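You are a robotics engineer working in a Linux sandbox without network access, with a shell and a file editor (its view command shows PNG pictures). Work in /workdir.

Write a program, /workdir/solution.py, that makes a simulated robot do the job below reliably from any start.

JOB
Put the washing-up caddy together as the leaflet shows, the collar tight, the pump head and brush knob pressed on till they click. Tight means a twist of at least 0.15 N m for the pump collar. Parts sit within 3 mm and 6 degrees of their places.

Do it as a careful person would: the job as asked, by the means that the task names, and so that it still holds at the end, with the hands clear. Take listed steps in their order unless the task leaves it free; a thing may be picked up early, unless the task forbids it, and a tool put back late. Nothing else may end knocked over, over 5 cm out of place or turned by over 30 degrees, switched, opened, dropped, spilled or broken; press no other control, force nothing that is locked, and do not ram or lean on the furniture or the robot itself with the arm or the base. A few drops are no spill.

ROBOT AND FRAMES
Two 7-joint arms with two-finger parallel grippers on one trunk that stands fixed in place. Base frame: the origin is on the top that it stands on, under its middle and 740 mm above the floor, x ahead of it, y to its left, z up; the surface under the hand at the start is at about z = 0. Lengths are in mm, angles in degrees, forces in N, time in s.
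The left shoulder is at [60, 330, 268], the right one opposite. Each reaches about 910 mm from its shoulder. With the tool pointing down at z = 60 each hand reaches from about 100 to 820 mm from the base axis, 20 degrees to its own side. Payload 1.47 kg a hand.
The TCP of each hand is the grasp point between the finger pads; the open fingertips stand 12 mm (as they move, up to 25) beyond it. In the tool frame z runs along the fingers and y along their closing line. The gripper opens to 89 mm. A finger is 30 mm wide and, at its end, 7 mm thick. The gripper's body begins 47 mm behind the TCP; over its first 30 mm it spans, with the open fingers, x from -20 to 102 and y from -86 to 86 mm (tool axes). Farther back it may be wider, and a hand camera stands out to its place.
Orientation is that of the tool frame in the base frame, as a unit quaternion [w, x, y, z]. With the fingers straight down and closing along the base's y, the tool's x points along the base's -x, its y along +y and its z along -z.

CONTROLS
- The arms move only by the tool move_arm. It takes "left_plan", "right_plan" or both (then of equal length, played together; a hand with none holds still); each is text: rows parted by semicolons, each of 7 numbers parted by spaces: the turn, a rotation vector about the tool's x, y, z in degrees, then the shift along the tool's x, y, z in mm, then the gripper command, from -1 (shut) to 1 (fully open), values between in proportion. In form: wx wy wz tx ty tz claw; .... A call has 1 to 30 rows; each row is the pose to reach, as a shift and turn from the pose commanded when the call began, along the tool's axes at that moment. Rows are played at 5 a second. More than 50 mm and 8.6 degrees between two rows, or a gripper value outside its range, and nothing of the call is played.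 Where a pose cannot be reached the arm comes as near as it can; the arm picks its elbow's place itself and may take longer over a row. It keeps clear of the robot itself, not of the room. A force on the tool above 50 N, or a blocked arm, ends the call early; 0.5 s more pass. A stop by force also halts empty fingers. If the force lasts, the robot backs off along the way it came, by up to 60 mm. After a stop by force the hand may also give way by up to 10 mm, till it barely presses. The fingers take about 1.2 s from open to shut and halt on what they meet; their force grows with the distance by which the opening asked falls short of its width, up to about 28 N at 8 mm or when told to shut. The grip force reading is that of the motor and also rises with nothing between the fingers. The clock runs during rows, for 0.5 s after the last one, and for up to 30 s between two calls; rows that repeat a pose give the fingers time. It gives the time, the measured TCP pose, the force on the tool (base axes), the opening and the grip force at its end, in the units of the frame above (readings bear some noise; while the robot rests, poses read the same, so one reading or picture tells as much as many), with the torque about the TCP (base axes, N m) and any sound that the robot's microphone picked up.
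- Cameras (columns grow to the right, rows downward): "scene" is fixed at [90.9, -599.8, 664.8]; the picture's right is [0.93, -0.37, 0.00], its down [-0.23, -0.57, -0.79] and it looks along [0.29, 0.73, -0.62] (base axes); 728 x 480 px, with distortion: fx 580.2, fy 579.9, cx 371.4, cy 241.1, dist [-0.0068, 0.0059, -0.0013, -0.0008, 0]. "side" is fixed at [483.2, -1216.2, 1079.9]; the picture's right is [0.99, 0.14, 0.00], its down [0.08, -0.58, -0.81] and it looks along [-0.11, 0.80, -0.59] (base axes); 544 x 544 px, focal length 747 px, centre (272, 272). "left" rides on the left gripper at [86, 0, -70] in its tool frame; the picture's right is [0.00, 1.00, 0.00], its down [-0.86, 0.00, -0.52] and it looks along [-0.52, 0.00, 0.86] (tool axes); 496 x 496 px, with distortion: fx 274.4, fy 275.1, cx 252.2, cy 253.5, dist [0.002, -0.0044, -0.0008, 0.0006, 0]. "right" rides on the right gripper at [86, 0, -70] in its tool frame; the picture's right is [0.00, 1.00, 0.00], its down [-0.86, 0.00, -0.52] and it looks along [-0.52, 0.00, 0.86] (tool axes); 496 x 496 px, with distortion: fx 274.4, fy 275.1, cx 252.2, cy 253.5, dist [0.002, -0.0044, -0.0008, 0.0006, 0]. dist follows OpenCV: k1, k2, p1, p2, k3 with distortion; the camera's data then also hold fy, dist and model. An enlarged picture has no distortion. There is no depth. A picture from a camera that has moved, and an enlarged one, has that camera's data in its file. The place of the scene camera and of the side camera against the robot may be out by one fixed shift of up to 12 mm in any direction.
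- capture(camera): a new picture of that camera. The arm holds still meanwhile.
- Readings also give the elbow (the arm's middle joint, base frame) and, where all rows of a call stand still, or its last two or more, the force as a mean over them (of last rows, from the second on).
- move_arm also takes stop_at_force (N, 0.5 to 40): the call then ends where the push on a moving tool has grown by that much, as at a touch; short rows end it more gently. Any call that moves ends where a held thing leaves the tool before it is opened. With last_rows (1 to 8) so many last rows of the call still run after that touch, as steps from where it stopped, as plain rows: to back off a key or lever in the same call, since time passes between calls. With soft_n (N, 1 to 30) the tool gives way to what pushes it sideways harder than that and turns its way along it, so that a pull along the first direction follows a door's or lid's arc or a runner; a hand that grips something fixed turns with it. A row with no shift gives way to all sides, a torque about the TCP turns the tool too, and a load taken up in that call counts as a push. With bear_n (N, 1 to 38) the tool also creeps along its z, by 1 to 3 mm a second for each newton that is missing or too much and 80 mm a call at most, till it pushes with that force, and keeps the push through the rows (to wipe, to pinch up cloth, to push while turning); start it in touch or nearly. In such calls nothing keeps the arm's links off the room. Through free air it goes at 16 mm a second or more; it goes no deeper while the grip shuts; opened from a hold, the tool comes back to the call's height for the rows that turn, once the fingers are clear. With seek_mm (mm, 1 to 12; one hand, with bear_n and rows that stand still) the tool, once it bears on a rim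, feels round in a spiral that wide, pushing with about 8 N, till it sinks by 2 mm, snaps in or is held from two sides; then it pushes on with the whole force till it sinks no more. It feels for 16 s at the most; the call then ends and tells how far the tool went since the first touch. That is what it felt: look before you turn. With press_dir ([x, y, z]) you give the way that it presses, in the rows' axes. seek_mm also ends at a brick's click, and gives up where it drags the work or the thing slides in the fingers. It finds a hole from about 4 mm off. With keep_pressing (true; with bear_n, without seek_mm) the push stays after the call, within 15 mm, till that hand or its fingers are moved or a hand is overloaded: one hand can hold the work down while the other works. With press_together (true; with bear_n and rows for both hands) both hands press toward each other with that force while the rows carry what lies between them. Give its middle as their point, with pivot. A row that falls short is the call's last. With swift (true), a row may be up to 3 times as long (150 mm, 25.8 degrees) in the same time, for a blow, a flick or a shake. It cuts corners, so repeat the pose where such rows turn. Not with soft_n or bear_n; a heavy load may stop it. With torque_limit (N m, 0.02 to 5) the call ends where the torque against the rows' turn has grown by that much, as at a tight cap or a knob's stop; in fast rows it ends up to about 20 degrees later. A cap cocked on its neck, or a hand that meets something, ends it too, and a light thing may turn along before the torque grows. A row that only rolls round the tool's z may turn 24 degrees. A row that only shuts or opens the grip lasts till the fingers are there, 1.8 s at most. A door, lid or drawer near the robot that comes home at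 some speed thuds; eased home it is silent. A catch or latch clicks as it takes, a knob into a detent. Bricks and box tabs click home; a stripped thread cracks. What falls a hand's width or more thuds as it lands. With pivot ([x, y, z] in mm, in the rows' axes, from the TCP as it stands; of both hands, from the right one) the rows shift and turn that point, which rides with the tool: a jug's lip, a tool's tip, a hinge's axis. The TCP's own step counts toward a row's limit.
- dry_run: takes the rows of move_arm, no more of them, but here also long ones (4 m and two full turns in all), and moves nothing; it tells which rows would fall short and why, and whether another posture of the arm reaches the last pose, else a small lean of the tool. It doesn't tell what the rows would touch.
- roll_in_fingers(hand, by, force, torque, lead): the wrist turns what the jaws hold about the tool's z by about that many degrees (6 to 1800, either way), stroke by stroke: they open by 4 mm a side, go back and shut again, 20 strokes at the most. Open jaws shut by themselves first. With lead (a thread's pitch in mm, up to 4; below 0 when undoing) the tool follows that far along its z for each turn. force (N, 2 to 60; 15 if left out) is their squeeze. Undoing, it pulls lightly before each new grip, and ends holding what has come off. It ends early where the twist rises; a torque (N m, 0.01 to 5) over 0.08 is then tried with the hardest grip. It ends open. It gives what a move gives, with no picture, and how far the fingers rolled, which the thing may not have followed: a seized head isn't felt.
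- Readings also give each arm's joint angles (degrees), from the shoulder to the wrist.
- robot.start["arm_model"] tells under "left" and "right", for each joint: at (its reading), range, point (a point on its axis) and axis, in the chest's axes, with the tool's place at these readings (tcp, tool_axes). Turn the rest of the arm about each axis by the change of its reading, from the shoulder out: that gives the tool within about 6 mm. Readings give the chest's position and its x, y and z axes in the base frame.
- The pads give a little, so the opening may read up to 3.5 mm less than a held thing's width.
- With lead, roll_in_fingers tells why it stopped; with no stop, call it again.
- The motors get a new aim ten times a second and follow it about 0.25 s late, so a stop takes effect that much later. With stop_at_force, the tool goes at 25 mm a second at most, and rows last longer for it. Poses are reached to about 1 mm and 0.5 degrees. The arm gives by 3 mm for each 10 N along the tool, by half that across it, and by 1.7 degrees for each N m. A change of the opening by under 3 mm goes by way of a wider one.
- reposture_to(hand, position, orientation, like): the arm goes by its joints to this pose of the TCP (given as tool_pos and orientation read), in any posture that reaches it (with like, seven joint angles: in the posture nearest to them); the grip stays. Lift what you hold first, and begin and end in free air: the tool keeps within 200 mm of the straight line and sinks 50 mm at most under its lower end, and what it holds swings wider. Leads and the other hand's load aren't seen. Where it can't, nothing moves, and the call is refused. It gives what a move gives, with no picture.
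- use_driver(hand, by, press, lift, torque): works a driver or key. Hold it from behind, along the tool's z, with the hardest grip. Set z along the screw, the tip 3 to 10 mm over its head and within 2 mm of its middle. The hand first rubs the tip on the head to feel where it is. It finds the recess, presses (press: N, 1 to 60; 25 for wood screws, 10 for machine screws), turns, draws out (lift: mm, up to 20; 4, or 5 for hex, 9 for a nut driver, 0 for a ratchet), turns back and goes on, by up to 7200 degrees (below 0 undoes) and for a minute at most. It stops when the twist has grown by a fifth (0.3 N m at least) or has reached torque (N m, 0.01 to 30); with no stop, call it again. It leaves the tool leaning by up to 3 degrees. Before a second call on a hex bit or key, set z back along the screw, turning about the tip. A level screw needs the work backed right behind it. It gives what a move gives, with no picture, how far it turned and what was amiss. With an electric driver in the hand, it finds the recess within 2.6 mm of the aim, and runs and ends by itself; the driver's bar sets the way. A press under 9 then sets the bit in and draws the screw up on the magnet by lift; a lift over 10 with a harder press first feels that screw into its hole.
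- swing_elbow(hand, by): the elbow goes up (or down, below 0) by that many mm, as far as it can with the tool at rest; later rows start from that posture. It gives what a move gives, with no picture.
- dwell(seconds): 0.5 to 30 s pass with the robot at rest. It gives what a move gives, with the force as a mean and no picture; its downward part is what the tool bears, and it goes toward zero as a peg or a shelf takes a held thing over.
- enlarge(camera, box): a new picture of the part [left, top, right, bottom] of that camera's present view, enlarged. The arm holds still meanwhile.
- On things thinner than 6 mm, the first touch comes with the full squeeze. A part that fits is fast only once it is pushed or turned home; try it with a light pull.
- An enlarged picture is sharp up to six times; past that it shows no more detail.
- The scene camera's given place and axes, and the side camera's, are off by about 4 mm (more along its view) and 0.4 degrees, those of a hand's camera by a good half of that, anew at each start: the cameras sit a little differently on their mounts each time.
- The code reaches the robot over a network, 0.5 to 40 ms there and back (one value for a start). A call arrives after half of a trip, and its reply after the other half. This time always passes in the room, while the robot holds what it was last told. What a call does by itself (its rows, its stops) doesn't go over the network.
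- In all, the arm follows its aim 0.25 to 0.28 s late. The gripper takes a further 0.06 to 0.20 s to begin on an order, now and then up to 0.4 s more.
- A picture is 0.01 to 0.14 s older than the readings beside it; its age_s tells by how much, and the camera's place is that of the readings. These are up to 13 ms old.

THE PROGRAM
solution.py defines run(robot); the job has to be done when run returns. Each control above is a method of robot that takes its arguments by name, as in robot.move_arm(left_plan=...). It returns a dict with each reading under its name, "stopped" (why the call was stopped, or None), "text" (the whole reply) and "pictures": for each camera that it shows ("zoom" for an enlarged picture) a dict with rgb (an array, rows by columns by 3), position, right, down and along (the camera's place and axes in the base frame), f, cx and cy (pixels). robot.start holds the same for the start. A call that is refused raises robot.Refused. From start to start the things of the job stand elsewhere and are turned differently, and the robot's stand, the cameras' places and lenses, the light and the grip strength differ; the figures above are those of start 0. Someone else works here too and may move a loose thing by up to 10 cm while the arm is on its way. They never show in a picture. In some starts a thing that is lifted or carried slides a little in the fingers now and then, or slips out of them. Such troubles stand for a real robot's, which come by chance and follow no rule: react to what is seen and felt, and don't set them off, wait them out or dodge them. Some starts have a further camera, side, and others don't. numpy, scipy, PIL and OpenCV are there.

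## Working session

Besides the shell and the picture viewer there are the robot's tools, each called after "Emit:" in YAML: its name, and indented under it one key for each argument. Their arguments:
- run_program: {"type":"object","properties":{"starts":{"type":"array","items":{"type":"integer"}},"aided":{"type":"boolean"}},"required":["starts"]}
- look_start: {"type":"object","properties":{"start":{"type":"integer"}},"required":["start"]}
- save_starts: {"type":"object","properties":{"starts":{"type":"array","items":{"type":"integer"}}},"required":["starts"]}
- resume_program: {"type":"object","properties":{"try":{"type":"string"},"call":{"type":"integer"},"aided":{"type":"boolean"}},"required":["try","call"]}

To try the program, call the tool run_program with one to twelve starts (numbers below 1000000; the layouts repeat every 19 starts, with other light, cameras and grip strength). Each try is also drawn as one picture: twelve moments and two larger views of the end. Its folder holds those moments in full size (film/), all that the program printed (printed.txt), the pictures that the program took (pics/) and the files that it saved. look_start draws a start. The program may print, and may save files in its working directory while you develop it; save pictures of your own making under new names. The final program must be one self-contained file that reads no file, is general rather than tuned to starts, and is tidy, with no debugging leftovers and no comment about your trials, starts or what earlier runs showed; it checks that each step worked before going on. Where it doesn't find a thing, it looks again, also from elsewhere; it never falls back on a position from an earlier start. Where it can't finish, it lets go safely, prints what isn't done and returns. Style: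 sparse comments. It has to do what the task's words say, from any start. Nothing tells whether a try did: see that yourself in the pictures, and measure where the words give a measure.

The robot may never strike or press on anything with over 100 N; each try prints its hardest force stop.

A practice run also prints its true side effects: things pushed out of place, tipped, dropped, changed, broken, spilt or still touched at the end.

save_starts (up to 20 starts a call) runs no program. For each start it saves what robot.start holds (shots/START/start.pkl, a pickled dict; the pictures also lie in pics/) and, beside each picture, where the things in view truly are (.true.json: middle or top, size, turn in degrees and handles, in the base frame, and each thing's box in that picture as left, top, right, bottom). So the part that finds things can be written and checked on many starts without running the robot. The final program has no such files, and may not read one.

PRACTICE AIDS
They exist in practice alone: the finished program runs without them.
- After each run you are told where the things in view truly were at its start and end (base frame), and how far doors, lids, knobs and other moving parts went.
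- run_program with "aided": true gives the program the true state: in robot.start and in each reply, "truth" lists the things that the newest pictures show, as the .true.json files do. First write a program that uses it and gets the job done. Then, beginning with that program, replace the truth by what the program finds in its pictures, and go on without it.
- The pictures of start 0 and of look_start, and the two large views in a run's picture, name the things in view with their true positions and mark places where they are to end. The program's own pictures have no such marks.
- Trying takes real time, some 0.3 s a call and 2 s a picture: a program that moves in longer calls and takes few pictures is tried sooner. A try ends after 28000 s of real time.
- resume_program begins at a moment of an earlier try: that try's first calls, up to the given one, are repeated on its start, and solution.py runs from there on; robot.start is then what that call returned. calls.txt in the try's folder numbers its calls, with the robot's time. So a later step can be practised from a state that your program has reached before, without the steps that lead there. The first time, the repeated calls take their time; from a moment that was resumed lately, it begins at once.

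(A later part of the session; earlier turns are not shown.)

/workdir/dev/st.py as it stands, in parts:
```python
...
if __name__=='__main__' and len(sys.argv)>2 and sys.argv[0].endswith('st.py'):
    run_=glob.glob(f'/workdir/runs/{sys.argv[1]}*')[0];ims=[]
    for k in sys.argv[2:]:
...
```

View /workdir/runs/027_start2/film.png

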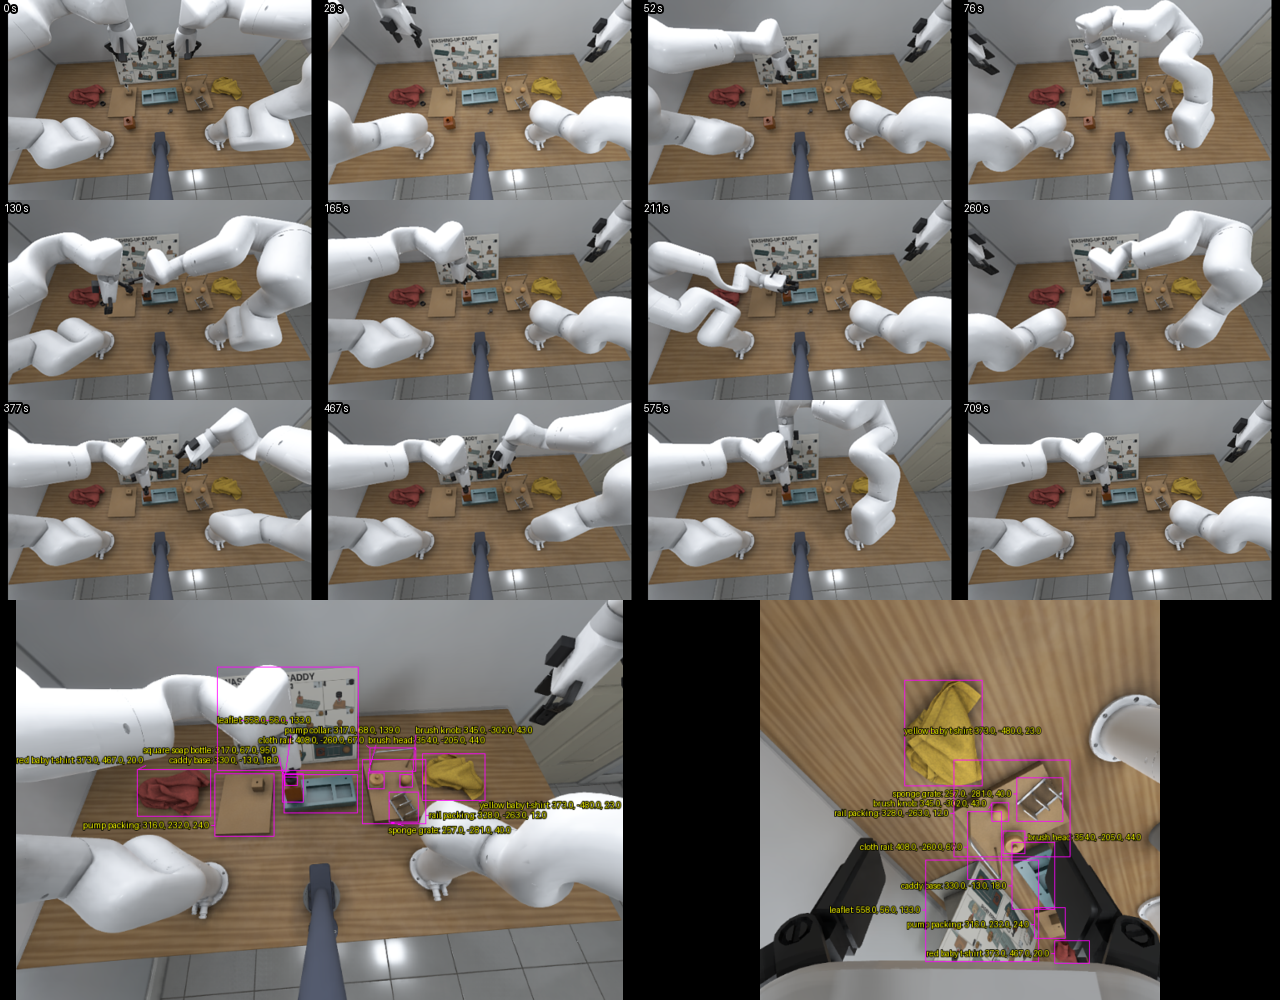

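```bash
cd /workdir; for s in 1 10; do echo == $s; cat runs/027_start$s/notes.txt | cut -c1-170; done; head -14 runs/027_start2/notes.txt | cut -c1-200
```

```text
== 1
#0 c31 69s search leaflet 0.73 [550.3  69.9   0. ] z[  0   0 100] x-95
#1 c31 70s search base 0.72 [215.1 -27.2  -0. ] z[  0   0 100] x-169
#2 c54 132s calibrated base 0.14 [216.4 -26.1  -0. ] z[  0   0 100] x-170[array([ 1.7,  0.5, -3.8,  1.3,  0.5,  0.3]), array([ 2. ,  0.5, -1.2, -1.7, -0.9, -1.6])]
#3 c54 140s search pump packing 0.63 [304.4 270.1  -0. ] z[  0   0 100] x-90
#4 c54 143s search rail packing 0.78 [ 300.4 -214.2   -0. ] z[  0   0 100] x94
#5 c54 151s search bottle 0.78 [337.2 326.3  14. ] z[  0   0 100] x1
#6 c54 161s search pump 0.68 [359.4 230.   18. ] z[  0   0 100] x-0
#7 c54 170s search collar 0.79 [252.3 193.3  14. ] z[  0   0 100] x-2
#8 c54 185s search pump head 0.69 [316.3 266.3  14. ] z[  0   0 100] x172
#9 c54 189s search grate 0.81 [ 235.5 -218.7   24. ] z[  0   0 100] x94
#10 c54 196s search brush head 0.64 [ 312.2 -173.6   24. ] z[  0   0 100] x2
#11 c54 201s search knob 0.58 [ 317.6 -253.3   24. ] z[  0   0 100] x1
#12 c54 204s search rail 0.75 [ 380.  -209.4    4. ] z[  0   0 100] x4
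#13 c54 204s pick bottle 0.08 [337.2 326.3 161.9] z[   0    0 -100] x91 left w51.4 tilt0 c12
#14 c57 231s take bottle 0.70 [337.5 326.5  14. ] z[  0   0 100] x0
#15 c69 267s parent base 0.61 d[-0.3  0.3 -0. ] r[ 0.  0. -0.]
#16 c69 268s in hand bottle 0.78 d[-1.2  0.3 -0.3] r[ 0. -0. -0.]
#17 c71 276s lowered bottle 0.52 d[ 0.1 -0.2  0.5] r[ 0.  -0.1  0.1] 
#18 c75 284s verify bottle 0.75 d[ 0.3 -0.6  0.2] r[ 0.   0.1 -0.2]
#19 c75 284s pick pump 1.60 [359.4 230.1 202.9] z[   0    0 -100] x15 left w12.1 tilt0 c6
#20 c78 289s take pump 0.64 [360.  230.2  18. ] z[  0   0 100] x-0
#21 c87 311s parent bottle 0.78 d[ 0.1 -0.  -0. ] r[0. 0. 0.]
#22 c87 311s in hand pump 0.57 d[-0.7  0.4 -0.7] r[ 0.3  0.  -0. ]
#23 c89 324s lowered pump -0.03 d[-0.  -0.1 -0. ] r[ 0.1  0.1 -0. ] 
#24 c93 332s verify pump 0.67 d[ 0.5  0.5 -0.5] r[ 0.2 -0.3 -0. ]
#25 c93 332s pick collar 4.80 [252.3 193.3 110. ] z[   0    0 -100] x-32 right w32.2 tilt0 c15
#26 c99 341s take collar 0.75 [251.5 192.8  14. ] z[  0   0 100] x-2
#27 c112 378s parent pump 0.61 d[-0.7 -0.8 -0. ] r[ 0. -0. -0.]
#28 c112 378s in hand collar 0.67 d[-0.2 -0.2 -0.4] r[-0.3  0.1 -0. ]
#29 c114 389s lowered collar -0.69 d[ 0.9  0.2 -0.7] r[-0.1 -0.1  0. ] 
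#30 c118 395s verify collar 0.74 d[ 0.8 -0.2 -0.8] r[-0.1  0.   0. ]
#31 c126 410s take collar 0.73 [294.2  -3.7 102.2] z[  0   0 100] x-170
#32 c130 489s rolled collar 3.50 [293.4  -3.1 126.2] z[  -1   -1 -100] x38
   c131 roll_in_fingers the twist at the wrist rose to the torque asked for []
#33 c131 552s rolled collar 5.00 [294.4  -0.9 124.7] z[   0   -1 -100] x66 the twist at the wrist rose to the torque asked for
#34 c138 569s verify collar 0.11 d[ 0.3 -0.   0. ] r[-1.2 -3.4  0. ]
>> Trying again: the collar is not in its seat
#35 c143 584s search collar 0.76 [293.6  -3.   94.4] z[  1   1 100] x-166
#36 c149 599s confirm collar 0.78 [293.3  -3.1  94.8] z[  0   0 100] x-169
#37 c149 600s pick pump head 0.00 [316.3 266.3 115.3] z[   0    0 -100] x157 right w22 tilt0 c18
#38 c153 606s take pump head 0.76 [316.3 266.6  14. ] z[  0   0 100] x172
#39 c164 636s parent pump 0.54 d[ 0.6 -0.   0. ] r[ 0. -0. -0.]
#40 c164 637s in hand pump head 0.65 d[-0.9 -0.2  0.5] r[-0.9 -0.2 -1.6]
#41 c166 644s lowered pump head 6.82 d[-0.   0.6  6.8] r[ 0.2  0.1 -0.1] 
#42 c167 651s pushed pump head 0.82 d[-0.2  1.2  0.8] r[ 0.1  0.1 -0.1] heard: snap
#43 c171 659s verify pump head 0.67 d[-0.8  0.6  0.9] r[ 0.  -0.1  0.7]
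#44 c171 660s pick grate 32.33 [ 237.8 -252.6  137.9] z[   0    0 -100] x4 left w2.6 tilt0 c15
#45 c179 679s take grate 0.68 [ 236.2 -218.7   24. ] z[  0   0 100] x94
#46 c191 716s parent base 0.62 d[ 0.6 -0.5 -0. ] r[-0. -0.  0.]
#47 c191 716s in hand grate 0.68 d[-0.   0.9 -1. ] r[ 0.2  0.  -0. ]
#48 c193 722s lowered grate -0.89 d[-0.2 -0.6 -0.9] r[ 0.  0. -0.] 
#49 c197 727s verify grate 0.69 d[-0.4 -1.2 -1. ] r[-1.  -0.2 -0.1]
#50 c197 727s pick brush head 0.00 [ 312.2 -173.6  133.5] z[   0    0 -100] x-28 left w47 tilt0 c10
#51 c201 733s take brush head 0.58 [ 312.7 -173.5   24. ] z[  0   0 100] x1
#52 c211 772s parent base 0.57 d[-0.3  0.3  0. ] r[ 0.  0. -0.]
#53 c211 772s in hand brush head 0.62 d[-0.1  0.2 -1.1] r[-0.3 -0.3 -0. ]
#54 c213 779s lowered brush head 0.43 d[-0.6 -0.2  0.4] r[0.1 0.2 0. ] 
#55 c217 786s verify brush head 0.62 d[-0.3 -1.3  0.4] r[-0.2 -0.2  0. ]
#56 c217 786s pick knob 0.00 [ 317.6 -253.3  130.8] z[   0    0 -100] x-29 left w36 tilt0 c16
#57 c222 795s take knob 0.57 [ 318.3 -253.4   24. ] z[  0   0 100] x1
#58 c232 828s parent brush head 0.58 d[-0.8  0.8  0. ] r[ 0. -0. -0.]
#59 c232 828s in hand knob 0.56 d[ 0.2 -0.5  0.5] r[ 0.4  0.2 -0. ]
#60 c234 835s lowered knob 0.77 d[-0.   0.1  0.8] r[ 0.1 -0.3  0. ] heard: snap
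#61 c235 839s pushed knob 0.07 d[ 0.5 -1.6  0.1] r[ 0.1 -0.3  0. ] 
#62 c239 847s verify knob 0.53 d[0.2 0.  0.3] r[ 0.1  0.1 -0. ]
#63 c239 847s pick rail 0.00 [ 379.9 -209.4  214.4] z[   0    0 -100] x-86 right w6 tilt0 c6
#64 c242 852s take rail 0.70 [ 380.3 -209.7    4. ] z[  0   0 100] x4
#65 c258 899s parent base 0.71 d[-0.2 -0.2 -0. ] r[-0. -0. -0.]
#66 c258 900s in hand rail 0.68 d[-2.  -0.7 -1.1] r[ 0.1 -0.2  0.1]
#67 c260 911s lowered rail -0.86 d[ 0.8 -0.1 -0.9] r[ 0.2  0.3 -0.1] 
#68 c264 918s verify rail 0.69 d[ 0.8 -0.5 -0.8] r[-1.3 -0.3 -0.2]
#69 c275 947s verify pump head 0.62 d[-0.5  0.9  0.7] r[0.4 0.4 0.8]
#70 c279 954s verify knob 0.57 d[ 0.4 -0.  -0. ] r[-0.8  0.6  0. ]
>> The caddy is put together.
== 10
#0 c31 67s search leaflet 0.76 [585.6 153.4   0. ] z[  0   0 100] x-91
#1 c31 69s search base 0.56 [232.4 124.9  -0. ] z[  0   0 100] x176
#2 c53 127s calibrated base 0.14 [232.3 125.3  -0. ] z[  0   0 100] x177[array([-0.9, -0.1, -2.9, -1.4,  2.2,  1.1]), array([ 0.5,  0.6, -1.1, -5.1,  1. , -0.2])]
#3 c53 130s search pump packing 0.69 [344.4 359.8   0. ] z[  0   0 100] x-85
#4 c53 135s search rail packing 0.76 [ 323.7 -122.    -0. ] z[  0   0 100] x94
#5 c53 142s search bottle 0.80 [493.4 444.6  25.7] z[82 57  0] x32
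#6 c53 153s search pump 0.65 [402.  324.3  18. ] z[  0   0 100] x1
#7 c53 162s search collar 0.84 [337.5 307.   14. ] z[  0   0 100] x-2
#8 c53 184s search pump head 0.69 [388.8 429.6  14. ] z[  0   0 100] x81
#9 c53 189s search grate 0.73 [ 252.2 -148.6   24. ] z[  0   0 100] x92
#10 c53 198s search brush head 0.64 [335.6 -80.8  24. ] z[  0   0 100] x-2
#11 c53 204s search knob 0.48 [ 341.6 -161.8   24. ] z[  0   0 100] x-2
#12 c53 206s search rail 0.74 [ 403.  -116.2    4. ] z[  0   0 100] x4
#13 c53 208s pick bottle 86.12 [548.7 483.4 111. ] z[-21 -15 -97] x35 left w51.4 tilt75 c16
#14 c60 243s take bottle 0.69 [492.8 444.5  25.7] z[82 58  0] x31
#15 c73 287s parent base 0.64 d[-0.2  0.1  0. ] r[-0. -0.  0.]
#16 c73 287s in hand bottle 0.75 d[-0.3 -0.2  1.3] r[ 0.6 -0.   0. ]
#17 c75 296s lowered bottle 0.58 d[ 0.2 -0.1  0.6] r[ 0.  0. -0.] 
#18 c79 303s verify bottle 0.71 d[0.3 0.6 0.1] r[-0.2 -0.2  1.5]
#19 c79 303s pick pump 1.60 [402.  324.3 202.9] z[   0    0 -100] x-89 left w12.1 tilt0 c10
#20 c84 313s take pump 0.64 [401.6 324.1  18. ] z[  0   0 100] x-0
#21 c93 347s parent bottle 0.74 d[-0.1 -0.2 -0. ] r[-0. -0.  0.]
#22 c93 347s in hand pump 0.55 d[-0.   0.7  0.3] r[ 0.4 -0.4  0. ]
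#23 c95 358s lowered pump 0.03 d[0.1 0.3 0. ] r[ 0.2  0.  -0. ] 
#24 c99 364s verify pump 0.72 d[-0.4  0.4 -1. ] r[-0.2  0.4 -0. ]
#25 c99 364s pick collar 4.80 [337.5 307.  110.1] z[   0    0 -100] x-92 left w32.2 tilt0 c15
#26 c102 368s take collar 0.75 [337.2 307.4  14. ] z[  0   0 100] x-1
#27 c115 404s parent pump 0.72 d[ 1.3 -0.2 -0. ] r[-0.  0. -0.]
#28 c115 404s in hand collar 0.73 d[-0.4 -0.4  0.6] r[-0.6  0.3 -0. ]
#29 c117 415s lowered collar -0.23 d[-0.2 -0.3 -0.2] r[-0.2 -0.1 -0. ] 
#30 c121 421s verify collar 0.74 d[-0.2 -0.1 -0.4] r[-0.2 -0.1 -0. ]
#31 c126 428s take collar 0.70 [313.3 130.2 102.6] z[  0   0 100] x177
#32 c130 497s rolled collar 5.60 [313.2 130.4 124.7] z[   0   -1 -100] x134
   c131 roll_in_fingers the twist at the wrist rose to the torque asked for []
#33 c131 571s rolled collar 8.00 [312.9 131.3 122.3] z[   1   -2 -100] x-77 the twist at the wrist rose to the torque asked for
#34 c137 584s verify collar 0.76 d[-1.5 -0.4 -8. ] r[ 0.1  0.4 -0. ]
#35 c137 585s pick pump head 0.00 [388.8 429.6 115.3] z[   0    0 -100] x66 left w22 tilt0 c10
#36 c141 592s take pump head 0.73 [389.1 429.7  14. ] z[  0   0 100] x82
#37 c152 626s parent pump 0.49 d[-0.8 -0.8 -0. ] r[-0.  0. -0.]
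#38 c152 626s in hand pump head 0.67 d[-0.9 -0.7 -0.7] r[-0.7 -0.1 -0.3]
#39 c154 633s lowered pump head 5.90 d[-0.1 -0.   5.9] r[ 0.  -0.1  0.3] 
#40 c155 639s pushed pump head 0.20 d[ 1.6 -1.   0.2] r[ 0.  -0.1  0.3] heard: snap
#41 c159 647s verify pump head 0.64 d[-0.6  0.6  0.5] r[ 0.2  1.1 -0.6]
#42 c159 648s pick grate 32.33 [ 251.  -114.6  138. ] z[   0    0 -100] x-178 left w2.6 tilt0 c8
#43 c163 656s take grate 0.70 [ 252.  -148.5   24. ] z[  0   0 100] x92
#44 c173 688s parent base 0.63 d[0.2 0.  0. ] r[0. 0. 0.]
#45 c173 688s in hand grate 0.67 d[-0.2  0.3 -0.5] r[ 0.5 -0.   0. ]
#46 c175 696s lowered grate -0.42 d[ 0.3 -0.2 -0.4] r[-0.1 -0.   0.1] 
#47 c179 703s verify grate 0.68 d[ 0.1 -0.7 -1.1] r[-0.5 -0.   0. ]
#48 c179 703s pick brush head 0.00 [335.6 -80.8 133.6] z[   0    0 -100] x28 right w47 tilt0 c9
#49 c183 709s take brush head 0.51 [335.9 -81.   24. ] z[  0   0 100] x-2
#50 c200 778s parent base 0.63 d[ 0.4  0.2 -0. ] r[-0. -0.  0.]
#51 c200 778s in hand brush head 0.59 d[-0.1 -0.4 -0.2] r[-0.4  0.6  0. ]
#52 c202 785s lowered brush head 0.56 d[-0.5  0.1  0.6] r[-0.2 -0.  -0. ] 
#53 c206 792s verify brush head 0.68 d[-0.4 -0.1  0.2] r[-0.3  0.5 -0. ]
#54 c206 792s pick knob 0.00 [ 341.6 -161.8  130.8] z[   0    0 -100] x28 right w36 tilt0 c7
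#55 c210 798s take knob 0.52 [ 341.5 -160.9   24. ] z[  0   0 100] x-3
#56 c220 822s parent brush head 0.67 d[0.4 0.  0. ] r[ 0. -0.  0.]
#57 c220 823s in hand knob 0.51 d[ 0.6 -0.5 -0.3] r[-0.9 -0.2  0. ]
#58 c222 830s lowered knob 0.80 d[-0.1  0.4  0.8] r[-0.3 -0.1 -0. ] heard: snap
#59 c223 835s pushed knob -0.30 d[ 0.7  1.2 -0.3] r[-0.1 -0.2 -0. ] 
#60 c227 841s verify knob 0.59 d[-0.3  0.8  0.2] r[-0. -0. -0.]
#61 c227 841s pick rail 0.00 [ 402.9 -116.2  214.4] z[   0    0 -100] x94 right w6 tilt0 c8
#62 c231 849s take rail 0.63 [ 403.7 -115.9    4. ] z[  0   0 100] x4
>> Trying again: the left arm finds no way back
>> Trying again: the left arm finds no way back
#63 c251 1089s parent base 0.74 d[ 0.1 -0.1  0. ] r[-0.  0. -0.]
#64 c251 1089s in hand rail 0.63 d[-0.1  0.6 -0.4] r[ 0.5 -0.4 -0.1]
#65 c253 1098s lowered rail 0.21 d[-0.6  0.1  0.2] r[-0.1 -0.1  0.3] 
#66 c257 1104s verify rail 0.69 d[ 3.9 -0.4  1.5] r[-1.3 -2.1  0.1]
#67 c257 1104s pick rail 0.00 [196.7  94.1 224.7] z[   4   -2 -100] x-3 right w6 tilt0 c11
#68 c260 1108s take rail 0.65 [204.3  89.   14.5] z[ -4   2 100] x-93
#69 c269 1126s parent base 0.75 d[-0.3  0.1 -0. ] r[-0. -0. -0.]
#70 c269 1127s in hand rail 0.64 d[ 0.2  0.5 -0.3] r[ 0.4 -1.2 -0.1]
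#71 c271 1130s lowered rail 27.05 d[ 0.   0.6 27. ] r[ 0.1 -0.3 -0.1] 
#72 c273 1133s lowered rail 27.25 d[ 0.9  0.1 27.2] r[-0.2 -0.1 -0.1] 
#73 c275 1136s lowered rail 26.95 d[ 1.1  1.  26.9] r[-0.2 -0.1 -0.1] 
#74 c277 1139s lowered rail 27.15 d[ 0.   0.6 27.1] r[-0.4  0.1 -0.1] 
#75 c279 1142s lowered rail 26.75 d[ 0.3 -0.5 26.7] r[-0.1 -0.1 -0.1] 
#76 c281 1150s lowered rail 4.25 d[1.  0.8 4.2] r[ 0.2 -0.1 -0.1] 
#77 c282 1154s pushed rail 2.75 d[-0.5  1.9  2.7] r[ 0.1  0.5 -0.1] 
#78 c283 1157s pushed rail 2.85 d[-0.3  2.5  2.8] r[0.5 0.5 0. ] 
#79 c284 1161s pushed rail 2.75 d[-0.1  1.8  2.7] r[ 0.2  0.4 -0.1] 
#80 c287 1167s parent base 0.72 d[ 0.1 -0.1 -0. ] r[-0. -0. -0.]
#81 c287 1168s in hand rail 0.67 d[ 1.8 -0.6  0.2] r[-0.3 -1.1 -0. ]
#82 c289 1177s lowered rail 3.45 d[0.  1.3 3.5] r[ 0.2 -0.   0. ] 
#83 c290 1181s pushed rail 1.65 d[-2.3  1.9  1.7] r[ 0.4 -0.2  0. ] 
#84 c291 1184s pushed rail 1.45 d[-2.4  4.8  1.5] r[ 0.8 -0.4 -0.1] 
#85 c295 1190s verify rail 0.66 d[-2.3 -0.2  1.6] r[-2.2 -0.6  0. ]
#86 c295 1190s pick rail 0.00 [195.9  97.5 224.8] z[   1   -4 -100] x177 right w6 tilt0 c11
#87 c307 1219s take rail 0.76 [192.4  84.5  14.6] z[ -1   4 100] x-93
>> Trying again: the rail lies differently
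#88 c307 1219s pick rail 0.00 [190.2  92.6 224.8] z[   1   -4 -100] x-3 right w6 tilt0 c12
#89 c310 1224s take rail 0.63 [197.3  89.4  14.6] z[ -1   4 100] x-93
>> Trying again: the rail lies differently
#90 c310 1225s pick rail 0.00 [195.2  97.4 221.8] z[   1   -4 -100] x-3 right w6 tilt0 c15
#91 c313 1227s take rail 0.62 [203.4  89.   14.6] z[ -1   4 100] x-93
>> Trying again: the rail lies differently
#92 c313 1227s pick rail 0.60 [201.4  96.8 217.8] z[   1   -4 -100] x-3 right w6 tilt0 c13
#93 c316 1230s take rail 0.62 [203.1  89.1  14.6] z[ -1   4 100] x-93
#94 c330 1263s parent base 0.76 d[-0.  0. -0.] r[-0. -0.  0.]
#95 c330 1263s in hand rail 0.57 d[-1.2  0.9 -0.4] r[ 0.7  0.6 -0. ]
#96 c332 1270s lowered rail 1.13 d[0.3 0.5 1.1] r[-0.  -0.   0.2] 
#97 c333 1274s pushed rail 0.53 d[0.6 1.5 0.5] r[ 0.2 -0.   0.2] 
#98 c337 1279s verify rail 0.61 d[ 0.5 -0.4  2.9] r[-1.1  0.2  0.2]
#99 c337 1279s pick rail 0.00 [201.3  93.5 223.2] z[   0   -2 -100] x-3 right w6 tilt0 c12
#100 c340 1283s take rail 0.62 [203.   89.3  15.9] z[  0   2 100] x-93
#101 c349 1299s parent base 0.72 d[ 0. -0.  0.] r[-0.  0. -0.]
#102 c349 1299s in hand rail 0.66 d[-3.3  0.6 -2.5] r[ 0.3 -1.  -0.2]
#103 c355 1308s parent base 0.72 d[ 0.1 -0.1 -0. ] r[-0. -0.  0.]
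#104 c355 1308s in hand rail 0.69 d[ 2.3 -0.1  0.3] r[-0.  -1.1  0.1]
#105 c357 1315s lowered rail 2.00 d[ 0.2 -0.3  2. ] r[ 0.   0.2 -0. ] 
#106 c358 1318s pushed rail 0.70 d[-1.2  1.4  0.7] r[ 0.5 -0.1  0.1] 
#107 c362 1325s verify rail 0.70 d[ 3.4 -0.1  0. ] r[ 0.  -2.8  0.1]
#108 c362 1325s pick rail 0.00 [193.5  89.4 223.2] z[   5    0 -100] x177 right w6 tilt0 c10
#109 c373 1350s take rail 0.75 [201.7  84.4  13. ] z[ -5   0 100] x-93
>> Trying again: the rail lies differently
#110 c373 1350s pick rail 0.00 [191.4  84.3 223.2] z[   5    0 -100] x-3 right w6 tilt0 c16
#111 c377 1355s take rail 0.65 [204.3  89.3  13. ] z[ -5   0 100] x-93
>> Trying again: the rail lies differently
#112 c377 1355s pick rail 0.60 [194.3  89.4 216.2] z[   5    0 -100] x-3 right w6 tilt0 c10
#113 c380 1358s take rail 0.61 [206.3  89.3  13. ] z[ -5   0 100] x-93
#114 c393 1390s parent base 0.74 d[-0.3 -0.1 -0. ] r[-0. -0.  0.]
#115 c393 1390s in hand rail 0.59 d[ 1.5 -0.3 -1.2] r[ 0.2 -0.6 -0.1]
#116 c395 1393s lowered rail 24.27 d[ 0.4  0.2 24.3] r[0.2 0.1 0.1] 
#117 c397 1395s lowered rail 23.97 d[ 0.2  0.2 24. ] r[ 0.2 -0.   0.1] 
#118 c399 1398s lowered rail 23.77 d[ 1.5  0.2 23.8] r[ 0.2 -0.   0.1] 
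#119 c401 1401s lowered rail 23.57 d[-0.7  1.7 23.6] r[ 0.2 -0.   0.1] 
#120 c403 1403s lowered rail 23.57 d[-0.  -1.  23.6] r[ 0.2 -0.   0.1] 
#121 c405 1406s lowered rail 23.47 d[ 0.1  0.7 23.5] r[ 0.2 -0.   0.1] 
#122 c407 1408s lowered rail 23.47 d[-1.7  0.1 23.5] r[0.2 0.1 0.1] 
#123 c409 1411s lowered rail 23.07 d[ 0.7 -0.1 23.1] r[ 0.2 -0.   0.1] 
#124 c412 1414s parent base 0.75 d[ 0.2  0.1 -0. ] r[-0. -0. -0.]
#125 c412 1414s in hand rail 0.65 d[-3.9 -3.3  1.8] r[-1.8  1.8  0.1]
#126 c414 1420s lowered rail 0.35 d[-0.8 -0.1  0.4] r[-0.  -0.1 -0.1] 
#127 c418 1424s verify rail 0.67 d[3.4 0.2 1.8] r[ 1.6 -1.7 -0.1]
#128 c418 1425s pick rail 0.00 [197.6  84.3 222. ] z[   3    3 -100] x-4 left w6 tilt0 c19
#129 c424 1432s take rail 0.61 [203.8  90.   14.8] z[ -3  -3 100] x-93
#130 c437 1452s parent base 0.74 d[ 0.2 -0.1 -0. ] r[ 0. -0. -0.]
#131 c437 1452s in hand rail 0.69 d[-4.3 -0.9 -2.5] r[-0.   1.7  0.4]
#132 c439 1460s lowered rail -0.74 d[ 0.5 -1.4 -0.7] r[-0.1 -0.1  0. ] 
#133 c443 1464s verify rail 0.74 d[-0.6 -0.5 -0.5] r[-0.2  0.1 -0.3]
#134 c451 1477s verify pump head 0.69 d[-1.7  0.7  0.9] r[ 1.   1.7 -0.5]
#135 c456 1483s verify knob 0.55 d[-0.3  0.4  0.3] r[-1.4  0.5 -0. ]
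>> The caddy is put together.
#0 c31 69s search leaflet 0.76 [561.3  55.6  -0. ] z[  0   0 100] x-88
#1 c31 70s search base 0.65 [331.1 -10.4   0. ] z[  0   0 100] x-88
#2 c53 128s calibrated base 0.18 [330.2 -12.1   0. ] z[  0   0 100] x-87[array([-0.2, -1.2, -5.9,  0. ,  2.1, -1.3]), array([ 0.8,  1.9, -2.9, -0.4, -3.8, -3.5])]
#3 c53 131s search pump packing 0.75 [316.4 232.3  -0. ] z[  0   0 100] x-92
#4 c53 136s search rail packing 0.73 [ 328.7 -262.3    0. ] z[  0   0 100] x92
#5 c53 145s search bottle 0.80 [152.3 173.7  -0. ] z[  0   0 100] x96
#6 c53 156s search pump 0.69 [370.  189.6  18. ] z[  0   0 100] x1
#7 c53 166s search collar 0.80 [307.8 366.1  17. ] z[   0    0 -100] x-87
#8 c53 187s search pump head 0.76 [224.4 -78.4   0. ] z[  0   0 100] x134
#9 c53 192s search grate 0.69 [ 257.3 -280.1   24. ] z[  0   0 100] x21
#10 c53 200s search brush head 0.63 [ 354.3 -203.9   24. ] z[  0   0 100] x-0
#11 c53 205s search knob 0.53 [ 345.3 -301.5   24. ] z[  0   0 100] x3
#12 c53 206s search rail 0.78 [ 408.5 -259.1    4. ] z[  0   0 100] x2
#13 c53 209s pick bottle 11.43 [173.5 176.  145.1] z[-26  -3 -97] x-174 right w51.4 tilt15 c14
```

```bash
cd /workdir; cat runs/027_start0/notes.txt | cut -c1-170
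```

```text
#0 c33 71s search leaflet 0.56 [619.   77.5   0. ] z[  0   0 100] x-90
#1 c33 73s search base 0.53 [213.6  71.7   0. ] z[  0   0 100] x131
#2 c56 134s calibrated base 0.17 [211.6  70.4   0. ] z[  0   0 100] x131[array([ 1.3,  1.2, -4.8,  2.5,  2.1, -3.2]), array([-0.5,  2.4, -4.9, -1. ,  2.5, -0.8])]
#3 c56 141s search pump packing 0.65 [354.1 321.1  -0. ] z[  0   0 100] x-90
#4 c56 147s search rail packing 0.64 [ 367.6 -174.1   -0. ] z[  0   0 100] x86
#5 c56 156s search bottle 0.79 [463.1 156.1  -0. ] z[  0   0 100] x46
#6 c56 165s search pump 0.65 [409.7 280.6  18. ] z[  0   0 100] x-1
#7 c56 175s search collar 0.43 [402. 420.   0.] z[  0   0 100] x-1
#8 c64 208s confirm collar 0.69 [400.9 410.8  10. ] z[-1 62 78] x-79
#9 c64 218s search pump head 0.70 [285.4 452.2   0. ] z[  0   0 100] x-95
#10 c64 222s search grate 0.72 [ 307.6 -219.    24. ] z[  0   0 100] x96
#11 c64 227s search brush head 0.60 [ 385.4 -135.3   24. ] z[  0   0 100] x-1
#12 c64 231s search knob 0.56 [ 390.  -233.6   24. ] z[  0   0 100] x-2
#13 c64 232s search rail 0.71 [ 447.4 -179.6    4. ] z[  0   0 100] x176
#14 c64 233s pick bottle 0.08 [463.1 156.1 147.9] z[   0    0 -100] x-44 right w51.4 tilt0 c19
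#15 c68 261s take bottle 0.63 [463.2 155.3  -0. ] z[  0   0 100] x46
#16 c79 292s parent base 0.54 d[-0.1 -0.6  0. ] r[0. 0. 0.]
#17 c79 293s in hand bottle 0.73 d[-0.1 -0.2 -0.5] r[-0.1 -0.1 -0. ]
#18 c81 300s lowered bottle 11.42 d[ 0.1  0.2 11.4] r[ 0.1 -0.2  0. ] 
#19 c82 306s pushed bottle 0.42 d[-0.   0.5  0.4] r[-0.2 -0.   0. ] 
#20 c86 313s verify bottle 0.74 d[-0.1  0.9  0.3] r[ 0.  -0.1 -1. ]
#21 c86 313s pick pump 1.60 [409.7 280.6 202.9] z[   0    0 -100] x59 left w12.1 tilt0 c5
#22 c89 318s take pump 0.64 [410.5 279.7  18. ] z[  0   0 100] x-2
#23 c103 354s parent bottle 0.75 d[-0.1  0.4  0. ] r[ 0. -0. -0.]
#24 c103 354s in hand pump 0.56 d[-0.7 -0.1  0.5] r[-0.  -0.1  0. ]
#25 c105 368s lowered pump 0.60 d[0.4 0.3 0.6] r[-0.1 -0.   0. ] 
#26 c109 374s verify pump 0.72 d[ 0.2 -0.   0.4] r[-0.1  0.2  0. ]
#27 c109 376s pick collar 8.00 [399.6 502.6 125.5] z[  1 -62 -78] x82 left w32.2 tilt0 c62
#28 c115 388s take collar 0.72 [401.5 410.1  10. ] z[ 0 62 78] x-79
#29 c130 463s parent pump 0.69 d[-0.2 -0.  -0. ] r[ 0. -0. -0.]
#30 c130 463s in hand collar 0.71 d[ 0.7  0.5 -1.2] r[ 0.9 -1.3 -0. ]
#31 c132 474s lowered collar 0.11 d[0.4 0.2 0.1] r[-0.  -0.2  0. ] 
#32 c136 482s verify collar 0.78 d[-0.2 -0.3  0.2] r[-0.1 -0.1  0. ]
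#33 c143 495s take collar 0.73 [271.   16.6 103.2] z[  0   0 100] x133
#34 c147 575s rolled collar 4.20 [271.1  16.7 126. ] z[   1    0 -100] x-167
   c148 roll_in_fingers the twist at the wrist rose to the torque asked for []
#35 c148 648s rolled collar 6.20 [271.1  16.1 124. ] z[   1    0 -100] x-127 the twist at the wrist rose to the torque asked for
#36 c154 661s verify collar 0.15 d[-0.5 -1.8 10.5] r[-3.  -4.7 -0. ]
>> Trying again: the collar is not in its seat
#37 c159 672s search collar 0.45 [214.6 -18.4  51.1] z[75 67  0] x-137
#38 c167 692s confirm collar 0.27 [229.2 -14.1  64.9] z[ 72  63 -28] x47
#39 c167 692s search collar 0.32 [201.4  -3.4  51.2] z[74 67  0] x-135
#40 c175 709s confirm collar 0.15 [201.    9.2  11.2] z[-61 -37 -70] x-148
#41 c175 711s search collar 0.48 [311.1  24.8  26.3] z[ 58  49 -65] x33
#42 c180 723s confirm collar 0.24 [312.9  24.9  26.9] z[ 61  54 -58] x33
#43 c180 723s search collar 0.47 [278.2  62.   25.8] z[ 59  50 -64] x31
#44 c186 735s confirm collar 0.30 [286.7  77.4  19.6] z[-61 -65  46] x49
#45 c228 814s search collar 0.78 [270.9  15.9  95.6] z[  0   0 100] x130
#46 c236 841s confirm collar 0.77 [271.   15.7  95.9] z[  0   0 100] x128
#47 c236 842s pick pump head 0.00 [285.4 452.2 104.3] z[   0    0 -100] x100 left w22 tilt0 c30
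#48 c240 848s take pump head 0.72 [285.9 450.6   0. ] z[  0   0 100] x-95
>> Trying again: the fingers did not close on the part
#49 c250 870s search pump head 0.71 [215.3 499.2   0. ] z[  0   0 100] x-103
#50 c255 891s confirm pump head 0.70 [215.3 499.2   0.9] z[  0   0 100] x-103
#51 c255 892s pick pump head 0.00 [215.1 499.3 105.2] z[   0    0 -100] x92 left w22 tilt0 c34
#52 c258 905s take pump head 0.72 [215.4 498.9   0.9] z[  0   0 100] x-103
#53 c272 964s parent pump 0.55 d[-0.4 -0.7  0. ] r[0. 0. 0.]
#54 c272 964s in hand pump head 0.68 d[-0.7  0.7  0.2] r[ 0.  -0.4 -0.1]
#55 c274 971s lowered pump head 7.36 d[ 0.5 -0.5  7.4] r[ 0.3  0.  -0. ] 
#56 c276 975s lowered pump head 7.26 d[-0.1 -1.2  7.3] r[ 0.3  0.  -0. ] 
#57 c278 978s lowered pump head 7.36 d[ 1.2 -1.3  7.4] r[ 0.2  0.2 -0. ] 
#58 c280 982s lowered pump head 7.16 d[-0.6 -0.7  7.2] r[ 0.2  0.1 -0. ] 
#59 c282 986s lowered pump head 7.46 d[ 0.1 -2.2  7.5] r[ 0.2  0.1 -0.2] 
#60 c284 990s lowered pump head 7.06 d[0.9 0.  7.1] r[ 0.3  0.  -0. ] 
#61 c286 994s lowered pump head 6.36 d[-0.4 -0.5  6.4] r[ 0.2  0.2 -0. ] 
#62 c287 1000s pushed pump head 1.26 d[ 0.1 -0.9  1.3] r[-0.1 -0.3 -0. ] heard: snap
#63 c291 1006s verify pump head 0.68 d[-0.7 -0.1  1.1] r[0.7 1.1 0.8]
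#64 c291 1007s pick grate 27.80 [ 304.2 -185.2  136.5] z[   0    0 -100] x6 left w2.6 tilt0 c11
#65 c301 1038s take grate 0.67 [ 307.6 -219.4   24. ] z[  0   0 100] x96
#66 c313 1073s parent base 0.45 d[-0.4  0.1  0. ] r[ 0.  0. -0.]
#67 c313 1074s in hand grate 0.65 d[-0.1  0.5 -0.1] r[-0.2  0.2  0. ]
#68 c315 1079s lowered grate 14.09 d[ 1.1 -2.2 14.1] r[-0.1 -0.  -0.1] 
#69 c317 1083s lowered grate 11.49 d[ 0.7 -1.2 11.5] r[-0.5 -0.3  0. ] 
#70 c318 1088s pushed grate 2.49 d[ 0.5 -1.4  2.5] r[-0.6 -0.6  0. ] 
#71 c319 1090s pushed grate 2.39 d[ 0.4 -1.4  2.4] r[-0.9 -0.8  0. ] 
#72 c320 1093s pushed grate 2.29 d[ 0.7 -1.5  2.3] r[-0.6 -0.6  0. ] 
#73 c323 1099s parent base 0.44 d[ 0.  -0.1  0. ] r[-0.  0.  0.]
#74 c323 1099s in hand grate 0.65 d[0.1 0.2 0.5] r[ 0. -0.  0.]
#75 c325 1103s lowered grate 14.10 d[-0.3 -0.6 14.1] r[-0.2  0.   0.1] 
#76 c327 1107s lowered grate 8.10 d[ 0.  -0.4  8.1] r[-0.1 -0.1  0.1] 
#77 c328 1112s pushed grate 0.20 d[ 0.2 -0.6  0.2] r[-0.1 -0.1  0.1] 
#78 c332 1119s verify grate 0.58 d[ 0.5 -0.6 -0.1] r[-0.  -0.2 -0. ]
#79 c332 1119s pick brush head 0.00 [ 385.4 -135.3  133.5] z[   0    0 -100] x134 right w47 tilt0 c10
#80 c337 1127s take brush head 0.49 [ 385.9 -135.2   24. ] z[  0   0 100] x0
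#81 c352 1161s parent base 0.59 d[ 0.5  0.8 -0. ] r[-0. -0. -0.]
#82 c352 1161s in hand brush head 0.62 d[ 1.3 -0.3 -1.3] r[-0.1 -0.4  0. ]
#83 c354 1168s lowered brush head 0.13 d[-0.4 -0.5  0.1] r[-0.  -0.   0.1] 
#84 c358 1176s verify brush head 0.64 d[-0.6 -0.3  0.5] r[ 0.  -0.2 -0. ]
#85 c358 1176s pick knob 0.00 [ 390.  -233.6  130.8] z[   0    0 -100] x28 right w36 tilt0 c8
#86 c363 1184s take knob 0.58 [ 390.1 -234.1   24. ] z[  0   0 100] x-1
#87 c378 1262s parent brush head 0.66 d[ 0.3 -0.6  0. ] r[-0.  0.  0.]
#88 c378 1262s in hand knob 0.55 d[-1.  -0.3 -1. ] r[ 0.1 -0.   0. ]
#89 c380 1267s lowered knob 0.47 d[ 0.2 -0.4  0.5] r[ 0.2 -0.1  0. ] heard: snap
#90 c381 1271s pushed knob 0.17 d[0.3 0.8 0.2] r[ 0.3 -0.1  0. ] 
#91 c385 1277s verify knob 0.64 d[-0.3  0.4  0.4] r[ 0.  -0.4 -0. ]
#92 c385 1277s pick rail 0.00 [ 447.3 -179.6  214.4] z[   0    0 -100] x86 right w6 tilt0 c8
#93 c389 1283s take rail 0.65 [ 448.2 -179.2    4. ] z[  0   0 100] x176
#94 c400 1362s parent base 0.69 d[-0.2 -0.1 -0. ] r[-0. -0. -0.]
#95 c400 1363s in hand rail 0.65 d[-9.9 -0.  -1.6] r[-0.9  3.8 -0.1]
#96 c402 1368s lowered rail -0.62 d[-0.1 -0.7 -0.6] r[ 0.   0.2 -0.1] 
#97 c406 1372s verify rail 0.72 d[ 0.1 -0.3 -0.8] r[-0.   0.1  0. ]
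#98 c417 1395s verify pump head 0.67 d[-0.4 -0.8  1.2] r[0.6 1.  0.8]
#99 c423 1403s verify knob 0.54 d[0.  0.3 0.6] r[0. 0. 0.]
>> The caddy is put together.
```

```bash
cd /workdir; sed -i "s#run_=glob.glob(f'/workdir/runs/{sys.argv\[1\]}\*')\[0\]#run_=(glob.glob(f'/workdir/runs/{sys.argv[1]}')+glob.glob(f'/workdir/runs/{sys.argv[1]}*'))[0]#" dev/st.py; python dev/st.py 027_start10 64 66 85 107 133 68 87; grep -E "^c(2[3-5][0-9]) " runs/027_start10/trace.txt | cut -c1-170
```

```text
c230 reposture_to hand=right like=[ 27. -12.   5. 132.   1.  60. -63.] | r [402.6, -116.6, 214.8] w20.0 F[-0.1, 0.1, -0.2]
c231 enlarge camera=right box=[125  78 380 334]
c232 move_arm  | r [403.3, -116.0, 176.2] w20.0 F[-0.6, -0.5, -0.3]
c233 move_arm stop_at_force=5 | r [403.6, -115.5, 143.8] w20.0 F[-0.1, 1.2, -0.5]
c234 move_arm  | r [403.3, -115.7, 144.8] w6.3 F[0.7, 0.2, 0.0]
c235 move_arm  | r [403.8, -116.1, 184.9] w6.3 F[-0.2, -0.5, -0.1]
c236 reposture_to hand=right like=[  27.   -5.   44.  126.    4.   58. -108.] | r [201.4, 89.3, 199.2] w6.3 F[-0.4, -0.2, -1.1]
c237 move_arm stop_at_force=5 | r [200.6, 88.5, 189.4] w6.3 F[0.0, -0.7, -0.7]
c238 reposture_to hand=right like=[ -2. -18.  21. 124.   1.  73. -10.] | r [429.4, -202.3, 287.0] w6.3 F[0.1, -1.0, -0.6]
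c239 reposture_to hand=right like=[-33. -31.  -0. 121.  -0.  91.  87.] | r [319.9, -500.2, 380.3] w6.3 F[0.7, 0.7, -0.9]
c240 reposture_to hand=right like=[ -3. -18.  22. 123.   2.  74. -11.] | r [428.5, -201.1, 293.4] w6.3 F[0.5, 0.2, -0.4]
c241 reposture_to hand=right like=[  27.   -5.   44.  126.    4.   58. -108.] | r [200.0, 89.8, 198.9] w6.3 F[-0.8, 0.4, -0.7]
c242 move_arm stop_at_force=5 | r [200.5, 90.1, 189.1] w6.3 F[-0.1, 0.5, -1.0]
c243 reposture_to hand=right like=[ -2. -17.  21. 124.   1.  73. -10.] | r [430.2, -202.1, 287.3] w6.3 F[-0.9, 0.1, -0.6]
c244 reposture_to hand=right like=[-33. -31.  -0. 121.  -0.  91.  87.] | r [319.8, -499.9, 380.5] w6.3 F[0.8, 0.4, -0.2]
c245 reposture_to hand=right like=[ -3. -18.  22. 123.   2.  74.  79.] | r [428.7, -201.9, 293.7] w6.3 F[-0.2, -0.2, -0.5]
c246 reposture_to hand=right like=[ 27.  -5.  44. 126.   4.  58.  72.] | r [200.4, 89.1, 199.9] w6.3 F[-1.1, 0.0, -0.4]
c247 move_arm stop_at_force=5 | r [200.6, 90.7, 189.6] w6.3 F[-0.6, -0.1, -0.8]
c248 reposture_to hand=left like=[100. -28.  40. 150. -20.  90.  18.] | l [12.4, 134.1, 209.0] w88.9 F[0.0, 0.3, 0.4]
c249 reposture_to hand=left like=[104. -39.   7. 162. -30.  72. -58.] | l [97.1, 92.1, 182.1] w88.9 F[-0.2, 0.5, 0.4]
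c250 enlarge camera=right box=[109  73 396 360]
c251 enlarge camera=left box=[125  93 374 342]
c252 move_arm stop_at_force=5 | r [200.9, 90.9, 180.6] w6.3 F[-0.9, -0.8, -0.9]
c253 move_arm stop_at_force=4 | r [200.9, 90.3, 154.0] w6.3 F[-0.3, 0.6, 0.7] STOP stopped in row 16 (right hand): the force on the tool change
c254 move_arm  | r [200.9, 90.2, 153.9] w16.2 F[0.1, 1.1, -0.4]
c255 move_arm  | r [202.5, 91.1, 223.9] w16.2 F[0.9, -0.2, 0.0]
c256 enlarge camera=right box=[133  76 371 314]
c257 enlarge camera=left box=[129  80 371 322]
c258 move_arm  | r [202.5, 91.1, 224.0] w20.2 F[-0.4, 0.8, 0.2]
c259 reposture_to hand=right like=[ 59.  -4.  14. 122.  -2.  63.  77.] | r [197.2, 94.2, 224.6] w20.2 F[-0.3, 0.1, -0.2]
```

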